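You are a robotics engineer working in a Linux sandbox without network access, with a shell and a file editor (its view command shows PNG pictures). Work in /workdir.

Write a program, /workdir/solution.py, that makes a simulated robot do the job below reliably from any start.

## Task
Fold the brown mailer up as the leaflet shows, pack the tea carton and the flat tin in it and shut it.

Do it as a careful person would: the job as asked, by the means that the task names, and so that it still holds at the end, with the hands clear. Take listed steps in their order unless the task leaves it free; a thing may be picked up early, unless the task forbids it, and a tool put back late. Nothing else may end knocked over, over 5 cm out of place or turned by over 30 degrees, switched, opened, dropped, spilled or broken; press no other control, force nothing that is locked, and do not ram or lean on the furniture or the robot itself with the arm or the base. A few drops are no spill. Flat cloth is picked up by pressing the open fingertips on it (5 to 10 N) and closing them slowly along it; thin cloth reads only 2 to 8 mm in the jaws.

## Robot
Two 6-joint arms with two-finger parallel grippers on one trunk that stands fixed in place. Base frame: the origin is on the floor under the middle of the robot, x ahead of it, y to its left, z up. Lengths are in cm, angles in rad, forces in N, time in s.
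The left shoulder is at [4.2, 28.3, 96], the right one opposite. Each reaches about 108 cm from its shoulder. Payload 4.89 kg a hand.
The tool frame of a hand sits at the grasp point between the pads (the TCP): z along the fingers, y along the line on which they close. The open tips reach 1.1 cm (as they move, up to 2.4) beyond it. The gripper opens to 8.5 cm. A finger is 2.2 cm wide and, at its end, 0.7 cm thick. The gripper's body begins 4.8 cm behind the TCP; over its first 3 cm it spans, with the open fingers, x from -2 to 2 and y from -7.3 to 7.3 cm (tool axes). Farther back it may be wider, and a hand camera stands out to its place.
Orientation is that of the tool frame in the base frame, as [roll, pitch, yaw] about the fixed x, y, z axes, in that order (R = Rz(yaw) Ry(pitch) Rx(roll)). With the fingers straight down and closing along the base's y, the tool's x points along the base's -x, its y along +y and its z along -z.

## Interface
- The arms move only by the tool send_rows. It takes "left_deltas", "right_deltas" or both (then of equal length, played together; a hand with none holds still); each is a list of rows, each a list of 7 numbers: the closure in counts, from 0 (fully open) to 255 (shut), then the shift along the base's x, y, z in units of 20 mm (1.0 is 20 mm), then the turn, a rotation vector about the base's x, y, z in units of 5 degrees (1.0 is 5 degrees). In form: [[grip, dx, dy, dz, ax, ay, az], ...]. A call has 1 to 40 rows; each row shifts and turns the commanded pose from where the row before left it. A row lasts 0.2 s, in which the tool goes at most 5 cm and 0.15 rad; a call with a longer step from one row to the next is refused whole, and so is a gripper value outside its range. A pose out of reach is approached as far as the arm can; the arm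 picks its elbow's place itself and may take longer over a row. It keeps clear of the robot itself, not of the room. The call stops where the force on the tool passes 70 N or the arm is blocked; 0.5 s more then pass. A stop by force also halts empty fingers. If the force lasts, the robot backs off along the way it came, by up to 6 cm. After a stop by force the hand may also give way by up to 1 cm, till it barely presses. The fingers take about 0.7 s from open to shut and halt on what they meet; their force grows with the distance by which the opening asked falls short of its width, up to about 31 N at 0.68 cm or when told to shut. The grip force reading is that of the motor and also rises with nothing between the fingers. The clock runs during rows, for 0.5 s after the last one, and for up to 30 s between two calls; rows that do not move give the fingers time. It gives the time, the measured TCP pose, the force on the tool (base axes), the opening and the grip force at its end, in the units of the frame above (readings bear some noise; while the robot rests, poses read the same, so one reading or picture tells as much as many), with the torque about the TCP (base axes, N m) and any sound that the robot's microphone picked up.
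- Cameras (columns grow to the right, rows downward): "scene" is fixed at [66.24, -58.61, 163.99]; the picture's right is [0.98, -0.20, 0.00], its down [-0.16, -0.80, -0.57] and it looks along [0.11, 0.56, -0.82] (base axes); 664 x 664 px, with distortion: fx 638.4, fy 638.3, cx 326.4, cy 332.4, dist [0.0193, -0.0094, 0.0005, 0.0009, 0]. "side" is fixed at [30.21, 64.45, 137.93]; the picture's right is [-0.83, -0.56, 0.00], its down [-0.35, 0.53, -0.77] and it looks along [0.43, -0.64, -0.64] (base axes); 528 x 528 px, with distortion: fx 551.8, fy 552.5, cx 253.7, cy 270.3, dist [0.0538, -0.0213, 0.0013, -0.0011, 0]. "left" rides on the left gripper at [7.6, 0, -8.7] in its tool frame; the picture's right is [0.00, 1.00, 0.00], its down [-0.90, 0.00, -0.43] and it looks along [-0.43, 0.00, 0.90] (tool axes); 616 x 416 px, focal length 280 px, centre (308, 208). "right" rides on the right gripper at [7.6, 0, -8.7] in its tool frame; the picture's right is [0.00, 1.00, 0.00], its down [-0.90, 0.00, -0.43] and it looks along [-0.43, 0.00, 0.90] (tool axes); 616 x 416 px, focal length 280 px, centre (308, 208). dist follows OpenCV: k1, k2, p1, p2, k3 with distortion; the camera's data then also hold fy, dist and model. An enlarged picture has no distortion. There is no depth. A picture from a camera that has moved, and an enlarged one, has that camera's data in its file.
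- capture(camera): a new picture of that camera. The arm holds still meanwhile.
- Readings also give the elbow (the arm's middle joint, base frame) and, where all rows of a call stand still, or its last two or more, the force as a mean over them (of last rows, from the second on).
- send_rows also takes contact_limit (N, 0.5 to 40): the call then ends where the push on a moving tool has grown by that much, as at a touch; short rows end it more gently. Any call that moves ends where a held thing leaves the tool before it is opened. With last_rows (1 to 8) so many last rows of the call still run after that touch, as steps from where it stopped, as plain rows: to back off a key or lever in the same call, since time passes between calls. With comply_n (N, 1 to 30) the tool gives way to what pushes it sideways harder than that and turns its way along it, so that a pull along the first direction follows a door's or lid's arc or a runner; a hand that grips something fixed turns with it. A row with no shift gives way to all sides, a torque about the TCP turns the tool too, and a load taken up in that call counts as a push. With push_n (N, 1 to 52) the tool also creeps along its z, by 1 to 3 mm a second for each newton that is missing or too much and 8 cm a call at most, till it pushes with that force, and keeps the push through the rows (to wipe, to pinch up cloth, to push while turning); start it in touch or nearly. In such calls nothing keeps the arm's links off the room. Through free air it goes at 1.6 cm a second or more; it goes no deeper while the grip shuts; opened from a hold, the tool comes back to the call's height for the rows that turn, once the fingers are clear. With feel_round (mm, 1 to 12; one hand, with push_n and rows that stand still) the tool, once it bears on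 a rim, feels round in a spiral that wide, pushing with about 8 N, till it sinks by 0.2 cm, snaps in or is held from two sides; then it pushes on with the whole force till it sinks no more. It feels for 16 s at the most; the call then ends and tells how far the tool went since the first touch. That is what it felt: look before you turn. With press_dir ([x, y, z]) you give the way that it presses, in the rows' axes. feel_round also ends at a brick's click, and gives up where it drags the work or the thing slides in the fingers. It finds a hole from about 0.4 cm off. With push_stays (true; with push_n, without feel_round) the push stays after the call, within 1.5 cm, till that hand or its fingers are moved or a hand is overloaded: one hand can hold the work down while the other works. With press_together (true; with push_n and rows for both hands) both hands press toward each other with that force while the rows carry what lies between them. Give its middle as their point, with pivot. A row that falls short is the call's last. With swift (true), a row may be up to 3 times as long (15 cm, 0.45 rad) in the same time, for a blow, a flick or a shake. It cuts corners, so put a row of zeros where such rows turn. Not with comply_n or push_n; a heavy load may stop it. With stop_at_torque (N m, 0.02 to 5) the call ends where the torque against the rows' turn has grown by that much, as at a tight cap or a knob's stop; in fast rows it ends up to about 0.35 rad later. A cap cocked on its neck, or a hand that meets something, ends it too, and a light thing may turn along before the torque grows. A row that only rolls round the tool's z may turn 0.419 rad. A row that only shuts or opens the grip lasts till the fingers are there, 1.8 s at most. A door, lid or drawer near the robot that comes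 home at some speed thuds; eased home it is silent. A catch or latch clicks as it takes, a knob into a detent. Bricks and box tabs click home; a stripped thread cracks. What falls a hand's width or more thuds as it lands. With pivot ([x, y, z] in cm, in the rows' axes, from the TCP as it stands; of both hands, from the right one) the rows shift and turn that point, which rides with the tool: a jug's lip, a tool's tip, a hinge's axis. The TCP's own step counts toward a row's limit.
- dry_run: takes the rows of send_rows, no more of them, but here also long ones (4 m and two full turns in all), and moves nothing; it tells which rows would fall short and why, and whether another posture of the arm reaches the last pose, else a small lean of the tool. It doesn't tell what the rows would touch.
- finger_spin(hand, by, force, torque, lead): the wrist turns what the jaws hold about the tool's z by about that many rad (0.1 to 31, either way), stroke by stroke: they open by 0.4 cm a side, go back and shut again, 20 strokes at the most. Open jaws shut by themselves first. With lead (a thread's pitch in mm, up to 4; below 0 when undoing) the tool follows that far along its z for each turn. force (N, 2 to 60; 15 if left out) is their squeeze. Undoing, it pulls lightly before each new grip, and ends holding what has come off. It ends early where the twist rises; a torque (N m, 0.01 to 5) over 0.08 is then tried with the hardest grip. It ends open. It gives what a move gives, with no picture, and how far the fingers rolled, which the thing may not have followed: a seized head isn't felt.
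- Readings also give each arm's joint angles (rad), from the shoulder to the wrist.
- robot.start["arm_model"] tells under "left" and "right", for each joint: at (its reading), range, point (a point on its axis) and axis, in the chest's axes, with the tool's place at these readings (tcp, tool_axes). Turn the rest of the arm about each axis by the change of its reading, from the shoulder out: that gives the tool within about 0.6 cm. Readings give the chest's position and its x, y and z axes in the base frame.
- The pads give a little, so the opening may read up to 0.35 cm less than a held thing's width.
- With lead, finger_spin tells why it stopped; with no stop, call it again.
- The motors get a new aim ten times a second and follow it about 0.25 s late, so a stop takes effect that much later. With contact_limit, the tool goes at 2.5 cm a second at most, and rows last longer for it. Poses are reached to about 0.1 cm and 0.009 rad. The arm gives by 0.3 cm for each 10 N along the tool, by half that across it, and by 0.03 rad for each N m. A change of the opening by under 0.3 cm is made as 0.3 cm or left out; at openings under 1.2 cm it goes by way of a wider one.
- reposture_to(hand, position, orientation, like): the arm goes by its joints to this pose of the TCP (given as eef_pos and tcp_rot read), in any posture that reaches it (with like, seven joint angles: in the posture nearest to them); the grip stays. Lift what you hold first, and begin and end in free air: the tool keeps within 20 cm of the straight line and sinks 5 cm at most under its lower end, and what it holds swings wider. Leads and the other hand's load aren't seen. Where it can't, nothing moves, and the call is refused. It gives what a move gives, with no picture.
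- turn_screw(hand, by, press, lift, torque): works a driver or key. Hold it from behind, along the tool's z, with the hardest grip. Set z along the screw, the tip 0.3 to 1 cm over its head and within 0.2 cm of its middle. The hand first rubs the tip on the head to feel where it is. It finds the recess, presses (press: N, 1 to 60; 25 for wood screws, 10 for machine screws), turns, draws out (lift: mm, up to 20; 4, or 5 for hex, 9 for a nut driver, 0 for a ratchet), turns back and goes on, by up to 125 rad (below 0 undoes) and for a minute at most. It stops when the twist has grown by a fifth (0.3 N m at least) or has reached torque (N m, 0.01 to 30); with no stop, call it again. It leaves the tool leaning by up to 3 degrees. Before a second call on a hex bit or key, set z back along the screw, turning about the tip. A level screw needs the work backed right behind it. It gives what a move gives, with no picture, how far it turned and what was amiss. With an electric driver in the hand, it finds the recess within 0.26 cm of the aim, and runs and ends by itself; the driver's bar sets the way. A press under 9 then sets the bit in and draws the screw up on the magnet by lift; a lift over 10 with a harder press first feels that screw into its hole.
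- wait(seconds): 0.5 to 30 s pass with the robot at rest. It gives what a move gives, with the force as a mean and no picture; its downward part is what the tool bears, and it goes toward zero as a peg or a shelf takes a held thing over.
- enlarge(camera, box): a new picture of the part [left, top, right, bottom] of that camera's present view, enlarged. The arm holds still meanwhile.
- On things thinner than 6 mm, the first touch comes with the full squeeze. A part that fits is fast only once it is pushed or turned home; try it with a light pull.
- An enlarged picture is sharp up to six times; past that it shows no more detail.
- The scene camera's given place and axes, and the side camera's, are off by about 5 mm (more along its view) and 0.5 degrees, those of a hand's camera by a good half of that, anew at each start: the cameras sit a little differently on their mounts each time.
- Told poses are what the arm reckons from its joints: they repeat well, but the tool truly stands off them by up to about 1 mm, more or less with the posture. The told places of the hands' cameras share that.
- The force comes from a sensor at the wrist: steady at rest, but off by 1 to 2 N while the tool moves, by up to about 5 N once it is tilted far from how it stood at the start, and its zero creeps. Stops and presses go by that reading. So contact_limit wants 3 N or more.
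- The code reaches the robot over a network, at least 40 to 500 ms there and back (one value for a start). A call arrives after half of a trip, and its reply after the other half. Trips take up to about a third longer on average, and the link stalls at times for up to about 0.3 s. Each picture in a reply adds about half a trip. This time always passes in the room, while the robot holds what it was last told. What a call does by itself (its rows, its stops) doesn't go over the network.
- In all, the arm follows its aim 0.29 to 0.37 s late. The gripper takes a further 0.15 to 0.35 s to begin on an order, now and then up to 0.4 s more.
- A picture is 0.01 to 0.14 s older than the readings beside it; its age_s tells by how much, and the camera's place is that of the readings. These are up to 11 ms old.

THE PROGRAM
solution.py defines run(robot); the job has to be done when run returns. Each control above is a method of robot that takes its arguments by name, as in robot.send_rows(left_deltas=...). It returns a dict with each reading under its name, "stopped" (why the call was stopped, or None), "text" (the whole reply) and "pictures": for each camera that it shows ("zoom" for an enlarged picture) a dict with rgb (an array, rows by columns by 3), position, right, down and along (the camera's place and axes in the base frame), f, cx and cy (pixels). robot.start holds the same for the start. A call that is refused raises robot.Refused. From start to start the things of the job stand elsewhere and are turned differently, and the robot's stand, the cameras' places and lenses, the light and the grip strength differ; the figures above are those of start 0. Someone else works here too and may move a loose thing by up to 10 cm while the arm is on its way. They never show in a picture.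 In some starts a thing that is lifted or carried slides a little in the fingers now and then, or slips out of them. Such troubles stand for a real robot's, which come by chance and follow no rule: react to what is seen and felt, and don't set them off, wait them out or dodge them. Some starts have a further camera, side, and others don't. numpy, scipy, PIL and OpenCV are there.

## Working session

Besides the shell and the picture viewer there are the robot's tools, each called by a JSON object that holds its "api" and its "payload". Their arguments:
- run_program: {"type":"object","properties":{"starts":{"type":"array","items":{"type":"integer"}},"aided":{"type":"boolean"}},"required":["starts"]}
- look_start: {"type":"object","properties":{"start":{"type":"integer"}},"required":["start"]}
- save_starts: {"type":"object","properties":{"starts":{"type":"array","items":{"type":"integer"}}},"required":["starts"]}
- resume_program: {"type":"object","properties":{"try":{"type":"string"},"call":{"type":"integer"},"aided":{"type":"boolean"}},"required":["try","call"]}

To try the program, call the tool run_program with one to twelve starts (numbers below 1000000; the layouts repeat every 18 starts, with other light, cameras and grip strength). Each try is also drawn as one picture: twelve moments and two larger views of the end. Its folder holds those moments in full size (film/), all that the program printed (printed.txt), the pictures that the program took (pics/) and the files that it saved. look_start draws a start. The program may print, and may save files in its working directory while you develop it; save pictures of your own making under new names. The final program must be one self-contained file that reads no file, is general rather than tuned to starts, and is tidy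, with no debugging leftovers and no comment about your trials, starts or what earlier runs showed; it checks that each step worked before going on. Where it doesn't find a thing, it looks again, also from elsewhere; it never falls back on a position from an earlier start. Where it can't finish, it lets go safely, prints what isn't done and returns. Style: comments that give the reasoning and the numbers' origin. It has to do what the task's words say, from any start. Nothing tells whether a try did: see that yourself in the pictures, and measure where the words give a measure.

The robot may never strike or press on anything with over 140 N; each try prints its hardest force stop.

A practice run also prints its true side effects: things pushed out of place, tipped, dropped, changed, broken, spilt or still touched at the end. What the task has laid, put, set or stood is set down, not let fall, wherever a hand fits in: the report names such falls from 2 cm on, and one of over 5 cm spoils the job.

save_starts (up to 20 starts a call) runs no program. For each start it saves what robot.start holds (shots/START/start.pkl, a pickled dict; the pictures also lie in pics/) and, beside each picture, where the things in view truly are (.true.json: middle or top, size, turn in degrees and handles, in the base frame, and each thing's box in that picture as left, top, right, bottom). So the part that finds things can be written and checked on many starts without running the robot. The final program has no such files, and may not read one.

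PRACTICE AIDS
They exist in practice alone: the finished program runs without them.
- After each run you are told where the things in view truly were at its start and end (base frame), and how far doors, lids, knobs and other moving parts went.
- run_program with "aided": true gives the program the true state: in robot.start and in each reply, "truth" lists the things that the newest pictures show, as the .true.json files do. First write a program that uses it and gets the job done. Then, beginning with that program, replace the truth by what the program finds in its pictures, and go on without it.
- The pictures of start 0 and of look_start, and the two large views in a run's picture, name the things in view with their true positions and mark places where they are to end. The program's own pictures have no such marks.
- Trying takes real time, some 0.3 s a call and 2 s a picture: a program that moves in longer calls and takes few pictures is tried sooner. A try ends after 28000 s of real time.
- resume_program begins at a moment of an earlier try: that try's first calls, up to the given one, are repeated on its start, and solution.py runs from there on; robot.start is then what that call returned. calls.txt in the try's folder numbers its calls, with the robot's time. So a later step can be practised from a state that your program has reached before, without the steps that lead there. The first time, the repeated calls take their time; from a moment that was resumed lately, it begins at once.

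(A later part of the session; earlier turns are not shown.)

```bash
cd /workdir/src; wc -l *; cat p1_arms.py
```

```text
   36 exp1.py
    6 hack.py
  172 p1_arms.py
   74 p2_model.py
  227 p3_vision.py
  632 p4_job.py
   14 shim_run.py
   69 shim_truth.py
 1230 total
"""Folds the brown mailer, packs the tea carton and the flat tin in it, and shuts it.

One hand holds the card down while the other folds. Creased card springs back by about 40 %, so
each fold is taken well past square. After each step a hand camera looks at the mailer and a hinged
model of it is fitted to the picture; that gives its place for the next step and shows whether the
last one worked.

Lengths are in cm, forces in N, angles in degrees. Moves are written in the mailer's frame: the
origin is on the table under the middle of its floor, u runs from the front wall to the lid, v to
the working hand's side and z up. They are mirrored when the right hand works.
"""
import re
from typing import NamedTuple

import cv2
import numpy as np
from scipy.ndimage import gaussian_filter1d, map_coordinates
from scipy.optimize import least_squares
from scipy.spatial.transform import Rotation

U, V, Z = np.eye(3)
HAND = {1: 'left', -1: 'right'}


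class Trouble(Exception):
    """A step did not go as planned."""


def sin(degrees):
    return np.sin(np.radians(degrees))


def cos(degrees):
    return np.cos(np.radians(degrees))


def rot(axis, degrees):
    return Rotation.from_rotvec(np.asarray(axis, float) * np.radians(degrees)).as_matrix()


def unit(vectors):
    return vectors / np.linalg.norm(vectors, axis=-1, keepdims=True)


def ramp(x, xs, ys):
    return float(np.interp(x, xs, ys))


def steps(start, end, step):
    """Evenly spaced values after start, up to end, at most step apart."""
    return np.linspace(start, end, max(1, int(np.ceil(abs(end - start) / step))) + 1)[1:]


# ------------------------------------------------------------------------------------------ hands

OPEN = 8.5
PAD_HALF_WIDTH = 1.1
PAD_THICKNESS = 0.75
CAMERA = np.array([7.6, 0, -8.7])                 # in the tool frame


class Pose(NamedTuple):
    """Place and axes of a tool frame, and the opening of its jaws."""
    p: np.ndarray
    R: np.ndarray
    w: float

    def moved(self, *shift):
        return self._replace(p=self.p + np.ravel(shift))

    def opened(self, w):
        return self._replace(w=w)


def tip_reach(w):
    """How far the tips stand beyond the TCP. They ride on 5.75 cm links: 1.1 open, 2.4 shut."""
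    return np.sqrt(5.75 ** 2 - (w / 2 - 0.55) ** 2) - 3.3


def tool(camera=0, back=0, out=0):
    """Fingers down, the camera swung from -u toward +v, the wrist leant to +u and to +v."""
    return rot(V, back) @ rot(U, -out) @ rot(Z, -camera) @ np.diag([-1.0, 1.0, -1.0])


def tip_at(point, R, w=0, x=0, y=0):
    """The pose that brings the spot (x, y) of the plane of the fingertips to a point."""
    return Pose(np.asarray(point, float) - R @ [x, y, tip_reach(w)], R, w)


def touching(point, R, push):
    """The pose in which the shut fingertips' foremost edge in the push's direction is at a point."""
    x, y = np.clip((R.T @ push)[:2] / 0.12, -1, 1)
    return tip_at(point, R, 0, PAD_HALF_WIDTH * x, PAD_THICKNESS * y)


def looking(eye, target, camera):
    """The pose with the camera at eye and the target in the part of its picture above the fingers."""
    R = tool(camera)
    ray, wanted = R @ [-sin(10), 0, cos(10)], unit(np.subtract(target, eye))
    R = rot(unit(np.cross(ray, wanted)), np.degrees(np.arccos(ray @ wanted))) @ R
    return Pose(eye - R @ CAMERA, R, 0)


class Arms:
    """Sends both hands along poses in the base frame and keeps the latest readings."""

    def __init__(self, robot):
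        self.robot = robot
        self.reading = robot.start
        self.aim = {hand: self.measured(hand) for hand in HAND.values()}
        self.heard = ''

    def note(self, reply):
        self.reading = reply
        self.heard += str(reply.get('heard') or '')

    def measured(self, hand):
        R = Rotation.from_euler('xyz', self.reading[hand + '_tcp_rot']).as_matrix()
        return Pose(np.array(self.reading[hand + '_eef_pos']), R, min(OPEN, self.reading[hand + '_width']))

    def force(self, hand):
        return np.array(self.reading[hand + '_force'])

    def wait(self, seconds):
        self.note(self.robot.wait(seconds=seconds))

    def rows(self, paths, speed, rest):
        """Cuts paths into rows of at most speed cm and 0.14 rad; also tells each row's waypoint."""
        rows, waypoint, now = {hand: [] for hand in paths}, [], dict(self.aim)
        count = max(map(len, paths.values()))
        for i in range(count + rest):
            goal = {hand: path[min(i, len(path) - 1)] for hand, path in paths.items()}
            shift = {hand: goal[hand].p - now[hand].p for hand in paths}
            turn = {hand: Rotation.from_matrix(goal[hand].R @ now[hand].R.T).as_rotvec() for hand in paths}
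            need = max(max(np.linalg.norm(shift[h]) / speed, np.linalg.norm(turn[h]) / 0.14) for h in paths)
            n = max(1, int(np.ceil(need - 1e-6)))
            for hand in paths:
                step = [*(shift[hand] / n / 2).tolist(), *(np.degrees(turn[hand]) / n / 5).tolist()]
                for w in np.linspace(now[hand].w, goal[hand].w, n + 1)[1:]:
                    rows[hand].append([int(round(255 * (1 - min(w, OPEN) / OPEN))), *step])
            waypoint += [i] * n
            now.update(goal)
        return rows, waypoint

    def follow(self, paths, speed=3.0, rest=0, **options):
        """Follows {hand: [Pose]}, then rests some rows. Returns False if contact_limit ended it."""
        for _ in range(8):
            rows, waypoint = self.rows(paths, speed, rest)
            for first in range(0, len(waypoint), 40):
                part = {hand + '_deltas': r[first:first + 40] for hand, r in rows.items()}
                self.note(self.robot.send_rows(**part, **options))
                why = self.reading['stopped']
                if why:
                    break
            else:
                self.aim.update({hand: path[-1] for hand, path in paths.items()})
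                return True
            # A stop sets the aims of both hands to where they are, so a holding hand goes slack.
            row = re.search(r'row (\d+)', why)
            row = min(len(waypoint), first + (int(row[1]) if row else 1)) - 1
            paths = {hand: paths[hand][min(waypoint[row], len(paths[hand]) - 1):] if hand in paths else [aim]
                     for hand, aim in self.aim.items()}
            for hand, aim in self.aim.items():
                w = OPEN * (1 - rows[hand][row][0] / 255) if hand in rows else aim.w
                self.aim[hand] = self.measured(hand).opened(w)
            if 'left the tool' not in why:        # a panel that slides off a pad reads as a loss too
                break
        if 'contact_limit' in options and 'blocked' not in why:
            return False
        raise Trouble(why)
```

```bash
cd /workdir/src; cat p2_model.py
```

```text
# ----------------------------------------------------------------------------------------- mailer

# The blank's measures, read off rectified pictures of it. The card is 0.3 thick and folds about
# its middle layer.
SKIN = 0.15
HALF_DEPTH = 5.54         # floor's middle to the creases of the front and back walls
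HALF_WIDTH = 9.09         # floor's middle to the creases of the outer side walls
WALL = 6.28               # height of a wall from its crease
WALL_TOP = 0.69           # strip between an outer and an inner side wall
INNER_WALL = 6.0
EAR_CREASE = 8.74
LID = 10.76
WING_CREASE = 7.95
FLAP = 5.6
RIM = WALL + SKIN


class Panel(NamedTuple):
    parent: str           # None for the two panels on the crease that always lies on the table
    pivot: np.ndarray     # a point of its crease in the flat blank
    axis: np.ndarray      # turning about it by a positive angle folds the panel up
    outline: np.ndarray   # convex, anticlockwise, in the flat blank


def blank():
    """The panels by name, parents first."""
    panels = {}

    def add(name, parent, pivot, axis, corners):
        outline = cv2.convexHull(np.array(corners, np.float32))[:, 0]
        panels[name] = Panel(parent, np.array([*pivot, SKIN]), axis, np.c_[outline, np.full(len(outline), SKIN)])

    def both(half):
        return half + [(u, -v) for u, v in half]

    d, e = HALF_DEPTH, EAR_CREASE
    lid, flap = d + WALL, d + WALL + LID
    add('floor', None, (d, 0), V, both([(-d, HALF_WIDTH), (d, HALF_WIDTH)]))
    add('back wall', None, (d, 0), -V, both([(d, e), (lid, e)]))
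    add('front wall', 'floor', (-d, 0), V, both([(-d, e), (-lid, e)]))
    add('lid', 'back wall', (lid, 0), -V, both([(lid, WING_CREASE), (flap, WING_CREASE)]))
    add('flap', 'lid', (flap, 0), -V,
        both([(flap + a, b) for a, b in ((0, 7.45), (3.6, 7.45), (4.6, 7.15), (5.3, 6.45), (FLAP, 5.4))]))
    ear = [(0.3, 0), (6.05, 0), (5.85, 2.6), (4.5, 5.05), (0.65, 5.05), (0.3, 4.7)]
    wing = [(0.3, 0), (0.75, 1.65), (2.1, 3.35), (3.3, 4.35), (4.7, 5.28), (8.15, 5.28), (10.1, 0)]
    for s, side in HAND.items():
        for k, end in ((-1, 'front'), (1, 'back')):
            add(f'{side} {end} ear', f'{end} wall', (0, s * e), s * U, [(k * (d + a), s * (e + b)) for a, b in ear])
        add(f'{side} wing', 'lid', (0, s * WING_CREASE), s * U, [(lid + a, s * (WING_CREASE + b)) for a, b in wing])
        parent, v = 'floor', HALF_WIDTH
        for part, length, near, far in (('outer wall', WALL, 5.65, 5.65), ('wall top', WALL_TOP, 5.2, 5.2),
                                        ('inner wall', INNER_WALL, 5.2, 5.0)):
            corners = [(k * a, s * b) for k in (1, -1) for a, b in ((near, v), (far, v + length))]
            add(f'{side} {part}', parent, (0, s * v), s * U, corners)
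            parent, v = f'{side} {part}', v + length
        for k, end in ((-1, 'front'), (1, 'back')):
            add(f'{side} {end} tab', parent, (0, s * v), s * U, [(k * a, s * (v + b)) for a in (1.9, 3.8) for b in (0, 0.28)])
    return panels


PANELS = blank()


class Good(NamedTuple):
    name: str
    size: tuple           # length, width, height
    rounding: float       # radius of its upright edges
    hue: int              # sign of log(red / green)


TEA = Good('tea carton', (10.0, 5.4, 2.0), 0.0, -1)
TIN = Good('flat tin', (8.0, 5.0, 1.9), 0.5, 1)
```

```bash
cd /workdir/src; cat p4_job.py
```

```text
# -------------------------------------------------------------------------------------------- job

def swing(inward, angle):
    """Unit vectors along a panel, crease to edge, and out of its inner face.

    inward points from the edge to the crease while the panel lies flat.
    """
    return -inward * cos(angle) + Z * sin(angle), inward * sin(angle) + Z * cos(angle)


def lid_frame(lid, flap):
    """The flap's crease, direction and outer normal; the lid's angle counts from upright."""
    crease = np.array([HALF_DEPTH, 0, RIM]) + LID * (Z * cos(lid) - U * sin(lid))
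    return crease, Z * cos(lid + flap) - U * sin(lid + flap), U * cos(lid + flap) + Z * sin(lid + flap)


# Ways of holding the mailer still. Each gives the holding hand's way in and its way out. A pin
# aims 1.2 below the card's top face, which the arm's give turns into about 25 N.

def pin(point, R, approach, leave):
    down = touching((*point, 0), R, -Z)
    return ([down.moved(d) for d in (*approach, 6 * Z, 1.2 * Z, -0.9 * Z)],
            [down.moved(d) for d in leave])


def pin_back_wall():
    """Leant away, so that the floor can swing up past upright beside it."""
    R = tool(-90, back=26, out=-32)
    return pin((9.6, 1), R, [(0, -8, 16)], [-3 * R[:, 2], -3 * R[:, 2] + (0, -6, 10)])


def pin_outer_wall():
    """Across the tray, on the working side's outer wall, just inside the crease to be made."""
    return pin((-1.5, 12.8), tool(-90, back=-12, out=-10), [(-3, -25, 14), (-3, 0, 12)], [2 * Z, (-2, 0, 10)])


def pin_floor():
    return pin((-0.8, -3.6), tool(-50, out=-12), [(-1.5, 0, 11)], [2 * Z, 9 * Z, (-1, -6, 14), (-3, -16, 16)])


def pin_side():
    """Open fingers on the flat side wall: two points, so that the blank cannot turn."""
    down = tip_at((0, -17.5, 0), tool(-90, out=-20), OPEN, PAD_HALF_WIDTH)
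    return [down.moved(z * Z) for z in (16, 1.2, -0.9)], [down.moved(z * Z) for z in (2, 16)]


def pinch_front_wall():
    grip = tip_at((-HALF_DEPTH, -5.5, 4.3), tool(-90, out=-20), 3)
    way = [grip.moved(-d * grip.R[:, 2]) for d in (13, 4, 0)]
    return way + [grip.opened(0)] * 3, [grip] * 2 + way[::-1]


def brace_back_wall():
    """A fingertip behind the tray, the hand leant aside and out of the lid's way."""
    brace = touching((HALF_DEPTH + SKIN, 0.6, 4.8), rot(Z, 46) @ tool(-90, out=-48), -U)
    way = [brace.moved(d) for d in ((0, -20, 8), (3, -12, 4), (3, 0, 1), (0.8, 0, 0), (0, 0, 0))]
    return way, way[2::-1]


# Eye and camera roll for a look at the mailer, in the order in which they are tried.
VIEWS = (((-10, 25, 33), 65), ((0, 28, 34), 90), ((-18, 15, 35), 35))


class Job:
    def __init__(self, robot):
        self.arms = Arms(robot)
        self.eyes = Eyes(robot, self.arms)
        self.state = self.eyes.state
        self.side = 1
        self.holds = {}                           # hand: (way of holding, way out)

    # ---- moving in the mailer's frame

    @property
    def worker(self):
        return HAND[self.side]

    @property
    def holder(self):
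        return HAND[-self.side]

    def frame(self):
        """Origin and axes of the mailer's frame, mirrored for the right hand."""
        s = self.state
        return np.array([s['x'], s['y'], s['z']]), rot(Z, s['yaw']) * [1, self.side, 1]

    def world(self, pose):
        origin, axes = self.frame()
        return Pose(origin + axes @ pose.p, axes @ pose.R * [1, self.side, 1], pose.w)

    def move(self, work=None, hold=None, **options):
        paths = {hand: [self.world(p) for p in ([path] if isinstance(path, Pose) else path)]
                 for hand, path in ((self.worker, work), (self.holder, hold)) if path is not None}
        return self.arms.follow(paths, **options)

    def force(self):
        return self.arms.force(self.worker) @ self.frame()[1]

    def width(self):
        return self.arms.measured(self.worker).w

    def near(self, part):
        """The name of a panel on the working side."""
        return f'{self.worker} {part}'

    def park(self, *hands):
        """Beside the mailer, but not so near the shoulder that the arm is in its own way."""
        paths = {}
        for s, hand in HAND.items():
            if hand in hands:
                place = np.array([np.clip(self.state['x'] + 4, 48, 60), 31 * s, self.state['z'] + 23])
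                paths[hand] = [Pose(place, tool(90 * s, out=5 * s), OPEN)]
        self.arms.follow(paths, speed=4.5)

    def hold(self, way):
        """The holding hand takes hold, unless it has it already; then the working hand lets go."""
        if self.holds.get(self.holder, (None,))[0] is not way:
            self.release(self.holder)
            way_in, way_out = way()
            self.holds[self.holder] = way, [self.world(p) for p in way_out]
            self.move(hold=way_in[:-1], speed=4)
            self.move(hold=way_in[-1], speed=0.7)
        self.release(self.worker)

    def release(self, *hands):
        for hand in hands:
            if hand in self.holds:
                self.arms.follow({hand: self.holds.pop(hand)[1]}, speed=4)

    def look(self, expected=None):
        """Finds the mailer anew, and measures the folds that are expected at the given angles."""
        self.state.update(expected or {})
        pictures = []
        for eye, camera in VIEWS:
            self.move(looking(eye, (0, 4, 3), camera), speed=4.5)
            pictures.append(self.eyes.take(self.worker))
            if self.eyes.track(pictures, list(expected or ())):
                return
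        raise Trouble('the mailer is not to be seen as it should be')

    def mark(self, tag):
        pass

    # ---- finding things

    def survey(self):
        """Finds the flat blank, and from the same pictures how the hand cameras sit."""
        def both_look(eye, target, camera):
            paths = {}
            for self.side in HAND:
                paths[self.worker] = [self.world(looking(eye, target, camera))]
            self.arms.follow(paths, speed=4.5)
            return [self.eyes.take(hand) for hand in paths]

        self.state.update(x=52, y=0, yaw=0)
        pictures = both_look((0, 30, 48), (0, 15, 0), 90)
        self.eyes.search(pictures)
        pictures += both_look((4, 27, 36), (5, 6, 0), 115)
        pictures += both_look((-7, 19, 37), (6, 12, 0), 0)
        self.eyes.calibrate(pictures)
        self.eyes.find_goods(pictures)

    # ---- front and back walls

    def pry(self, crease, inward, length, finger, top):
        """Lifts a flat panel by friction on its cut edge, and leaves it creased part way up.

        No finger gets under card that lies flat. Pushed toward its crease with 8 N, the edge
        follows the pad instead. finger(point, angle) is the pose that puts the pad at a point.
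        """
        def pose(angle, radius, z):
            return finger(np.asarray(crease) + swing(inward, angle)[0] * radius + Z * z, angle)

        self.move([pose(0, length + 0.8, 9), pose(0, length + 0.8, 0.6)], speed=4)
        zero = self.force()
        # The pad has to reach down to the table without bearing on it; the arm gives 1 cm per 30 N.
        self.move(pose(0, length + 0.8, -0.2), speed=0.5, rest=2)
        z = -0.2 + max(0, (self.force() - zero)[2] - 0.5) / 30
        radius = length - 0.36
        self.move([pose(0, length + 0.8, z), pose(0, radius, z)], speed=0.6)
        for _ in range(4):
            push = (zero - self.force()) @ inward
            if push > 6.5:
                break
            radius -= min(0.4, (8 - push) * 0.05)
            self.move(pose(0, radius, z), speed=0.5)
        self.mark(f'pry z={z:.2f} k={length - radius:.2f}')
        self.move([pose(a, radius, z) for a in steps(0, 14, 4)], speed=0.6)
        self.move([pose(a, radius, z) for a in steps(14, top, 5)], speed=1.2)
        self.arms.wait(2)
        self.mark('top')
        kept = 0.55 * (top - 14.5)                # a crease is elastic up to 14.5 degrees
        self.move([pose(a, radius, z) for a in steps(top, kept, 5)] + [pose(kept, length + 1.5, z)], speed=1.5)
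        self.mark('set')

    def way_to_workplace(self):
        """Places (x, y, yaw) on the way to one that is square to the robot and clear of the goods."""
        grid = np.array([(i, j) for i in (-0.5, 0, 0.5) for j in (-0.5, 0, 0.5)])
        spots = np.vstack([np.full((1, 2), 1e3)] + [grid * good.size[:2] @ rot(Z, yaw)[:2, :2].T + (x, y)
                                                    for good, (x, y, yaw) in self.eyes.goods.items()])

        def gap(place):                           # to the strip of floor and side walls that lies flat
            d = np.abs((spots - place[:2]) @ rot(Z, place[2])[:2, :2]) - (5.6, 22.3)
            return np.min(np.linalg.norm(np.maximum(d, 0), axis=1) + np.minimum(d.max(1), 0))

        start = np.array([self.state[k] for k in ('x', 'y', 'yaw')])
        c, s = cos(start[2]), abs(sin(start[2]))
        # There is table at least as far forward as the blank lay, and the leaflet stands behind.
        front = start[0] - max(11.8 * c + 11.3 * s, 5 * c + 22 * s)
        places = [np.array([x, y, 0]) for x in np.arange(front + 10, start[0] + 9.1) for y in range(-10, 11)]
        end = max(places, key=lambda q: min(gap(q), 5) - 0.12 * abs(q[0] - 52) - 0.1 * abs(q[1]))
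        t = np.linspace(0, 1, 13)[1:, None]
        ways = [start + (end - start) * t ** np.array(e)
                for e in ((1, 1, 1), (1, 0.5, 2), (0.5, 0.5, 2), (2, 0.5, 2), (2, 0.5, 1), (2, 1, 0.5))]
        return max(ways, key=lambda way: min(2, *map(gap, way)))

    def crease_walls(self):
        """Creases the front and back walls part way and slides the blank square to the robot.

        The back wall is pinned and the floor swung up about their crease. The front wall is pinched
        up there and kept upright while the floor comes down again, which creases it too.
        """
        crease, length = np.array([HALF_DEPTH, 3, SKIN]), 2 * HALF_DEPTH + WALL
        R = tool(90, back=-8)
        self.move(tip_at((-12, 11, 20), R, 5), speed=4.5)
        self.hold(pin_back_wall)
        self.pry(crease - SKIN * Z, U, length,
                 lambda p, a: tip_at(p + Z * PAD_THICKNESS * sin(8), R, 5, 0, -np.sign(R[0, 1]) * 2.5), 42)
        out = ramp(self.state['x'], [60, 70], [0, 20])            # leaning gains reach far out

        def lift(angle, radius=length - 0.25):    # the front finger under the edge, the other above
            w = ramp(angle, [20, 75], [OPEN, 2.5])
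            R = tool(90, back=ramp(angle, [15, 35, 70, 88], [-10, -15, -15, 0]))
            R = rot(R[:, 1] * np.sign(R[0, 1]), -ramp(angle, [30, 88], [0, out])) @ R
            along, inner = swing(U, angle)
            point = crease + along * radius - inner * SKIN + R[:, 2] * ramp(angle, [8, 14], [1.8, 2.5])
            return tip_at(point, R, w, 0, -np.sign(R[0, 1]) * w / 2)

        def pinch(floor, wall, w=0, above=0):     # both angles count from the table
            R = tool(90, back=wall - 90, out=out)
            edge = crease + swing(U, floor)[0] * 2 * HALF_DEPTH + swing(U, wall)[0] * (WALL + above)
            return Pose(edge, R, w)

        clear = lift(15, length + 1.25)
        self.move([clear.moved(2 * Z), clear, lift(15)], speed=1.5)
        self.move([lift(a) for a in steps(15, 88, 5)], speed=1.5)
        self.move(pinch(88, 90, 2.5), speed=1)
        self.move(pinch(88, 90), rest=3)
        self.mark('pinch')
        self.move([pinch(a, max(90, a - 6)) for a in steps(90, 98, 4)], speed=1)
        self.arms.wait(4)                         # a crease keeps more of a fold that is held
        self.move([pinch(a, 90) for a in steps(98, 50, 5)], speed=1.2)
        self.release(self.holder)
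        self.park(self.holder)
        self.move([pinch(a, 90) for a in steps(50, 0, 5)], speed=1.2)
        self.mark('down')
        way = []
        for x, y, yaw in self.way_to_workplace():
            self.state.update(x=x, y=y, yaw=yaw)
            way.append(self.world(pinch(0, 90)))
        self.arms.follow({self.worker: way}, speed=1.5)
        self.move([pinch(0, a) for a in steps(90, 112, 4)], speed=1)
        self.hold(pin_side)
        self.move([pinch(0, a) for a in steps(112, 75, 4)], speed=1)
        self.move(pinch(0, 75, 3), rest=2)
        self.move(pinch(0, 75, 3, above=6))
        self.mark('free')
        self.look({'front wall': 63, 'back wall': 45})

    def overfold(self, pose, angle):
        """Pushes a wall on until its flat ears, which meet the blank, resist with 20 N."""
        zero = self.force()
        self.move([pose(a) for a in steps(angle, 148, 4)], speed=0.6)
        angle = 148
        while angle < 162:
            push = np.linalg.norm(self.force() - zero)
            if push > 20:
                break
            further = min(162, angle + np.clip((24 - push) * 0.8, 2, 8))
            self.move([pose(a) for a in steps(angle, further, 3)], speed=0.4)
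            angle = further
        self.mark(f'top {angle:.0f}')
        self.arms.wait(8)
        return angle

    def fold_front_wall(self):
        def pose(angle):
            along, inner = swing(U, angle)
            radius = ramp(angle, [60, 90, 125, 162], [4.6, 5.7, 5.7, 5.0])
            point = np.array([-HALF_DEPTH, 2.8, SKIN]) + along * radius - inner * SKIN
            return tip_at(point, tool(), 0, -PAD_HALF_WIDTH)

        self.hold(pin_side)
        self.move([pose(41).moved(0, 0, 12), pose(41)], speed=4)
        self.move([pose(a) for a in steps(41, 120, 7)], speed=1)
        top = self.overfold(pose, 120)
        self.move([pose(a) for a in steps(top, 65, 8)] + [pose(65).moved(10 * Z)], speed=2)
        self.mark('set')
        self.look({'front wall': 89})

    def fold_back_wall(self):
        """Hooks the lid's far edge to raise it, then slides down behind it to fold the wall itself."""
        crease = np.array([HALF_DEPTH, 0, SKIN])
        start = min(self.state['back wall'], 48) - 8
        far = ramp(self.state['x'], [56, 64], [0, 12])            # leaning gains reach far out

        def hook(angle):
            R = tool(back=ramp(angle, [50, 80], [-far, 0]), out=ramp(angle, [50, 80], [20, 0]))
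            along, inner = swing(-U, angle)
            edge = crease + V * ramp(angle, [60, 90], [4, 0]) + along * (WALL + LID + FLAP) - inner * SKIN
            return tip_at(edge + R[:, 2] * ramp(angle, [start, start + 12, 80], [0.5, 2.2, 2.5]), R, 0, PAD_HALF_WIDTH)

        def push(angle, radius):
            along, inner = swing(-U, angle)
            R = tool(back=ramp(radius, [10, 20], [20, 0]))
            return tip_at(crease + along * radius - inner * SKIN, R, 0, PAD_HALF_WIDTH)

        self.hold(pin_side)
        self.move([hook(start).moved(-8, 14, 5), hook(start).moved(-2, 6, 4.5), hook(start)], speed=4)
        self.mark('hook')
        self.move([hook(a) for a in steps(start, 62, 3)], speed=1.2)
        self.move([hook(a) for a in steps(62, 90, 5)] + [push(a, 20) for a in steps(95, 138, 5)]
                  + [push(ramp(r, [6, 12, 20], [127, 131, 138]), r) for r in steps(20, 5.7, 2)], speed=2)
        self.overfold(lambda a: push(a, ramp(a, [127, 162], [5.7, 5])), 127)
        self.move([push(127, 5.7)] + [push(ramp(r, [6, 12, 20], [127, 125, 120]), r) for r in steps(6, 20, 3)]
                  + [push(a, 20) for a in steps(120, 72, 8)] + [push(72, 20).moved(20 * V)])
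        self.mark('set')
        self.look({'back wall': 89})

    # ---- ears and side walls

    def fold_ear(self, end, last):
        """Folds in the back (end 1) or front (-1) ear; after a wall's last ear, rights the wall."""
        up, inner = swing(-end * U, 88)
        crease = np.array([end * HALF_DEPTH, EAR_CREASE, SKIN]) + up * 1.7

        def pose(angle):
            along, normal = V * cos(angle) + inner * sin(angle), inner * cos(angle) - V * sin(angle)
            if end > 0:                           # leant far out, to pass under the lid's wing
                R = tool(back=ramp(angle, [20, 100], [6, -10]), out=50)
            else:
                R = tool(back=ramp(angle, [0, 60], [-10, 0]), out=ramp(angle, [0, 100], [20, 35]))
            return touching(crease + along * 3.6 - normal * SKIN, R, normal)

        def wall(angle):
            along, normal = swing(-end * U, angle)
            point = np.array([end * HALF_DEPTH, 8.2, SKIN]) + along * 3.5 - normal * SKIN
            return touching(point, tool(back=12 * end, out=50 if end > 0 else 20), -end * U)

        start = pose(-42)                         # overfolding the walls has bent the ears 17 outward
        self.move([start.moved(0, 9, 12), start.moved(0, 4, 3), start], speed=4)
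        self.move([pose(a) for a in steps(-42, 152, 10)], speed=1.1)
        self.mark('ear')
        self.arms.wait(3)
        self.move([pose(a) for a in steps(152, 65, 10)] + [pose(65).moved(0, 3, 2)])
        if last:                                  # folding an ear in pushes its wall out a little
            self.move([wall(62).moved(0, 6, 1), wall(62), wall(84)])
            self.move([wall(94), wall(94), wall(94), wall(78)], speed=0.4)
            self.move([wall(62), wall(62).moved(0, 6, 3), wall(62).moved(0, 10, 10)])
        else:
            self.move(pose(65).moved(0, 9, 12), speed=4)
        self.mark('set')

    def fold_ears(self, last):
        self.hold(pin_side)
        self.fold_ear(1, last)
        self.fold_ear(-1, last)
        wall = 90 if last else 85
        self.look({'front wall': wall, 'back wall': wall, self.near('front ear'): 85, self.near('back ear'): 85})

    def crease_side(self):
        """Creases the inner wall up from the outer one, so that a finger gets under it."""
        self.move(tip_at((0, 27, 16), tool(90)), speed=4.5)
        self.hold(pin_outer_wall)
        self.pry((0, HALF_WIDTH + WALL + 0.13, 0), -V, 6.5,
                 lambda p, a: tip_at(p, tool(90, out=ramp(a, [10, 60], [0, 28])), 0, -PAD_HALF_WIDTH), 70)
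        self.hold(pin_floor)
        self.move(tip_at((0, 27, 12), tool(90, out=28)), speed=4.5)
        self.look({self.near('wall top'): 25, self.near('inner wall'): 10})

    def roll_side(self):
        """Raises the outer wall and rolls the inner wall over the ears until its tabs lock.

        The inner finger leads the inner wall; the outer one comes to back the outer wall.
        """
        crease = np.array([-0.5, HALF_WIDTH, SKIN])
        start = float(np.clip(self.state[self.near('wall top')] + self.state[self.near('inner wall')], 28, 42))

        def spot(outer, inner, top, radius):      # on the inner wall; inner and top count from outer
            along, normal = swing(-V, outer + inner)
            bend = crease + swing(-V, outer)[0] * WALL + swing(-V, outer + top)[0] * WALL_TOP
            return bend + along * radius - normal * SKIN

        def lift(outer):
            inner, w = ramp(outer, [0, 15, 80], [start + 10, 60, 68]), ramp(outer, [25, 55], [0, 5.5])
            point = spot(outer, inner, 0.7 * inner, ramp(outer, [4, 20], [5.0, 4.4]))
            return tip_at(point, tool(out=ramp(outer, [5, 30], [28, 40])), w, 0, -w / 2 - PAD_THICKNESS)

        def astride(outer, inner):
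            inside = spot(outer, inner, ramp(inner, [62, 100, 130], [45, 75, 97]),
                          ramp(inner, [62, 90, 130, 160], [4.2, 3.9, 3.9, 5.0]))
            along, normal = swing(-V, outer)
            outside = crease + along * ramp(inner, [62, 100, 130, 160], [5.2, 4.7, 3.6, 1.45]) - normal * SKIN
            span = outside - inside
            w = np.linalg.norm(span)
            return tip_at(outside, tool(out=np.degrees(np.arctan2(-span[2], span[1]))), w, 0, w / 2)

        def squeeze(w, z):
            return tip_at((-0.5, HALF_WIDTH + 0.11, z), tool(), w, 0, w / 2)

        self.hold(pin_floor)
        R = tool(out=28)
        under = tip_at(spot(0, start, 0.7 * start, INNER_WALL) + R[:, 2] * 1.7, R, 0, 0, -1.35)
        self.move([under.moved(0, 5, 12), under.moved(0, 2, 7), under.moved(0, 1.5, 0), under])
        self.mark('under')
        self.move([lift(a) for a in steps(0, 75, 6)], speed=1.2)
        self.move([astride(a, 64) for a in (83, 87, 91)], speed=0.6)
        self.move([astride(91, a) for a in steps(64, 160, 5)], speed=0.5)
        self.mark('160')
        # With a slack hold the tray centres itself between the jaws. They rise a little as they
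        # shut, since a downward pull would jam the tabs on the floor short of their slots.
        self.move(hold=pin_floor()[0][-1].moved(Z))
        widths = steps(astride(91, 160).w, 1.3, 0.4)
        for w, z in zip(widths, np.linspace(1.6, 1.9, len(widths) + 1)[1:]):
            self.move(squeeze(w, z), rest=1)
        self.move(squeeze(1, 1.9).opened(0), rest=3)
        self.mark('shut')
        self.move([squeeze(1, z).opened(0) for z in (1.3, 1.3, 1.3, 1.6)], speed=0.3)
        self.move(squeeze(1, 1.6).opened(3), rest=3)
        self.move([squeeze(1, 10).opened(3), tip_at((0, 8.65, 9.5), tool())], rest=2)
        self.mark('free')
        # A press on the wall's top clicks the tabs home, and at some 20 N flattens the top.
        self.move(tip_at((0, 8.65, 6.9), tool()), speed=1)
        self.move(tip_at((0, 8.65, 5.6), tool()), speed=0.15, rest=2)
        self.mark('seat')
        self.move([tip_at((0, 8.65, 10), tool()), tip_at((-3, 14, 18), tool())])
        self.release(self.holder)
        self.look({self.near('outer wall'): 90, self.near('wall top'): 90, self.near('inner wall'): 90,
                   self.near('front ear'): 90, self.near('back ear'): 90})

    # ---- packing

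    def place_of(self, good):
        """Middle and long axis of a good in the mailer's frame."""
        x, y, yaw = self.eyes.goods[good]
        origin, axes = self.frame()
        return (np.array([x, y, origin[2]]) - origin) @ axes, rot(Z, yaw)[:, 0] @ axes

    def fetch(self, good, offset, lean):
        """Picks a good up across its width, offset from its middle toward the camera."""
        _, width, height = good.size
        middle, _ = self.place_of(good)
        self.move(looking(middle + (-3, 6, 27), middle, 60), speed=4.5)
        self.eyes.find_goods([self.eyes.take(self.worker)])
        middle, axis = self.place_of(good)
        axis *= np.sign(axis @ (-0.5, 0.87, 0))   # the end that keeps the wrist off its limit
        R = np.array([axis, np.cross(-Z, axis), -Z]).T @ rot(V, -lean)
        grip = tip_at(middle + axis * offset + Z * (height - 1.3), R, width)
        self.move(grip.moved(7 * Z).opened(width + 2.4), speed=4.5)
        self.eyes.find_goods([self.eyes.take(self.worker)])
        self.move(grip.moved(2.5 * Z).opened(width + 2.4))
        self.move(grip.opened(width + 2.4), speed=0.5, contact_limit=8)
        self.move(grip.opened(width + 0.4), rest=1)
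        self.move(grip.opened(width - 0.35), rest=3)
        self.mark('grip')
        self.move(grip.moved(2 * Z).opened(width - 0.35), speed=1.5)
        self.mark('lifted')
        self.move(grip.moved(11 * Z).opened(width - 0.35))
        self.mark('high')

    def pack_tea(self):
        """Lays the tea along the tray, where the flap and wings pass it.

        The finger links meet the walls before the tips are as low as the tea. So it is held near one
        end and aslant, and let go when the other end is on the floor.
        """
        width = TEA.size[1]

        def pose(u, z, w=width - 0.35):
            return tip_at((u, 3.6, z), tool(90, back=-3), width).opened(w)

        self.hold(pinch_front_wall)
        self.fetch(TEA, 3.2, 17)
        self.move([pose(-2, 13).moved(-2, 12, 0), pose(-1.5, 12)])
        self.mark('over')
        self.eyes.take(self.worker)
        self.move([pose(-1, 7), pose(0, 5)], speed=1)
        self.move(pose(0.15, 3.5), speed=0.5)
        self.mark('low')
        self.move(pose(0.15, 3.5, width + 0.3), rest=3)
        self.move([pose(u, z, width + 0.3) for u, z in ((0, 5), (-1, 7), (-2, 11))], speed=1.5)
        self.mark('out')
        self.move(pose(-5, 18, width + 0.3).moved(5 * V))
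        self.look()
        self.park(self.worker)
        self.release(self.holder)

    def pack_tin(self):
        """Sets the tin on the tea, with the jaws along the tray, where they have room."""
        width = TIN.size[1]

        def pose(z, w=width - 0.35):
            return tip_at((0.4, -0.3, z), tool(back=-4), width).opened(w)

        self.fetch(TIN, 0, 4)
        self.move([pose(13).moved(-3, 14, 0), pose(12).moved(-U)])
        self.mark('over')
        self.eyes.take(self.worker)
        self.move([pose(8), pose(4.2)])
        self.move(pose(2.6), speed=0.3, contact_limit=4)
        self.mark('low')
        self.arms.follow({self.worker: [self.arms.aim[self.worker].opened(width + 1.2)]}, rest=2)
        self.move([pose(8, width + 1.2), pose(13, width + 1.2).moved(-2 * U), pose(18, width + 1.2).moved(-5, 8, 0)])
        self.mark('out')
        self.look()

    # ---- shutting

    def fold_wing(self):
        """Turns a wing in and squeezes it against the lid, which alone would just give way."""
        crease = np.array([HALF_DEPTH, WING_CREASE, RIM + 5.6])
        R = tool(90, out=48)

        def pose(angle, slack=0):
            along, normal = V * cos(angle) - U * sin(angle), -U * cos(angle) - V * sin(angle)
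            pad = PAD_THICKNESS * (angle < 90)    # up to square it is the pad's back that pushes
            point = (crease + along * (3.6 + pad) - normal * SKIN
                     + U * (pad - ramp(angle, [0, 20, 60, 90], [0, 0.8, 0.5, 0])))
            behind = HALF_DEPTH + SKIN + slack + ramp(angle, [0, 40, 95, 115], [0, 1.2, 1.2, 0])
            w = max(0, behind - point[0])
            return tip_at(point, R, w, -PAD_HALF_WIDTH, -np.sign(R[0, 1]) * w / 2)

        self.hold(pinch_front_wall)
        self.move([pose(0).moved(d) for d in ((-4, 14, 6), (3, 8, 3), (3, 0, 0))], speed=4)
        self.move([pose(a) for a in steps(0, 88, 11)], speed=1.2)
        self.move([pose(a) for a in steps(88, 130, 11)], speed=1)
        self.move([pose(a) for a in steps(130, 160, 9)], speed=0.6, rest=1)
        self.mark('wing')
        self.arms.wait(3)
        off = pose(91, 0.6)
        self.move([pose(a, 0.6) for a in steps(160, 91, 12)] + [off.moved(0, 4, 1), off.moved(0, 9, 5)])
        self.mark('set')
        self.look({self.near('wing'): 96})

    def crease_flap(self):
        """Pinches the flap and creases it part way, keeping the lid under it upright."""
        def pose(lid, flap, w=0, above=0):
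            crease, along, _ = lid_frame(lid, flap)
            R = tool(90, back=-lid - flap, out=30)
            return Pose(crease + V * 3 + along * 3 - R[:, 2] * (tip_reach(0.3) + above), R, w)

        self.hold(pinch_front_wall)
        self.move([pose(0, 0, 5, 6).moved(10 * V), pose(0, 0, 5, 6), pose(0, 0, 5)], speed=4)
        self.move(pose(0, 0), rest=2)
        self.mark('pinch')
        self.move([pose(ramp(a, [0, 40], [0, -3]), a) for a in steps(0, 72, 6)], speed=1)
        self.arms.wait(2)
        self.move([pose(ramp(a, [38, 72], [0, -3]), a) for a in steps(72, 38, 6)], speed=1.5)
        self.move(pose(0, 38, 3), rest=2)
        self.move(pose(0, 38, 3, 6))
        self.mark('set')
        self.look({'flap': 38, 'lid': 0})

    def shut(self):
        """Closes the lid with one finger while the other keeps the flap turned in.

        The flap only clears the front wall's rim if it is folded by more than 105 degrees then.
        """
        def astride(front, rear):
            span = rear - front
            R = tool(90, back=-np.degrees(np.arctan2(span[2], span[0])), out=10)
            return tip_at((front + rear) / 2 + Z * PAD_HALF_WIDTH * sin(10), R, np.linalg.norm(span))

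        def on_lid(lid, inset):
            crease, along, outer = lid_frame(lid, 0)
            return crease - along * inset + outer * SKIN

        def tuck(total):                          # the flap's angle from upright
            lid = ramp(total, [38, 89, 160, 183], [0, 15, 47, 70])
            crease, along, outer = lid_frame(lid, total - lid)
            pad = PAD_THICKNESS * (total < 90)
            front = (crease + along * (3.3 + pad) + outer * SKIN + U * pad
                     + (U * sin(lid) - Z * cos(lid)) * ramp(total, [60, 120], [0, 0.3]))
            rear, share = on_lid(lid, ramp(total, [135, 183], [2.8, 3.8])), ramp(total, [105, 140], [0, 1])
            return astride(front, (1 - share) * (front + U * 5.8) + share * rear)

        def press(lid):
            return astride(on_lid(lid, 3.8) - U * 5.8, on_lid(lid, 3.8))

        self.hold(brace_back_wall)
        self.move([tuck(38).moved(d) for d in ((-2, 4, 5), 4 * Z, Z)])
        self.move([tuck(a) for a in steps(38, 162, 5)], speed=0.8)
        self.mark('162')
        self.move([tuck(a) for a in steps(162, 181, 4)], speed=0.8)
        self.mark('181')
        self.move(press(70), speed=0.8)
        self.move([press(a) for a in steps(70, 88, 4)], speed=0.6)
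        self.move([press(a) for a in steps(88, 96, 2)], speed=0.3, rest=3)
        self.mark('96')
        self.move(press(90).moved(8 * Z), speed=2)
        self.release(self.holder)
        self.look({'lid': 91, 'flap': 89})

    def run(self):
        self.survey()
        first = self.side = 1 if self.state['yaw'] < 0 else -1
        self.park(self.holder)
        self.look()
        self.crease_walls()
        self.fold_front_wall()
        self.side = -first
        self.fold_back_wall()
        self.fold_ears(False)
        self.side = first
        self.fold_ears(True)
        for self.side in (first, -first):
            self.crease_side()
            self.roll_side()
        self.side = 1
        self.pack_tea()
        self.side = -1
        self.pack_tin()
        self.fold_wing()
        self.side = 1
        self.fold_wing()
        self.crease_flap()
        self.shut()
        self.park(*HAND.values())


def run(robot):
    Job(robot).run()
```

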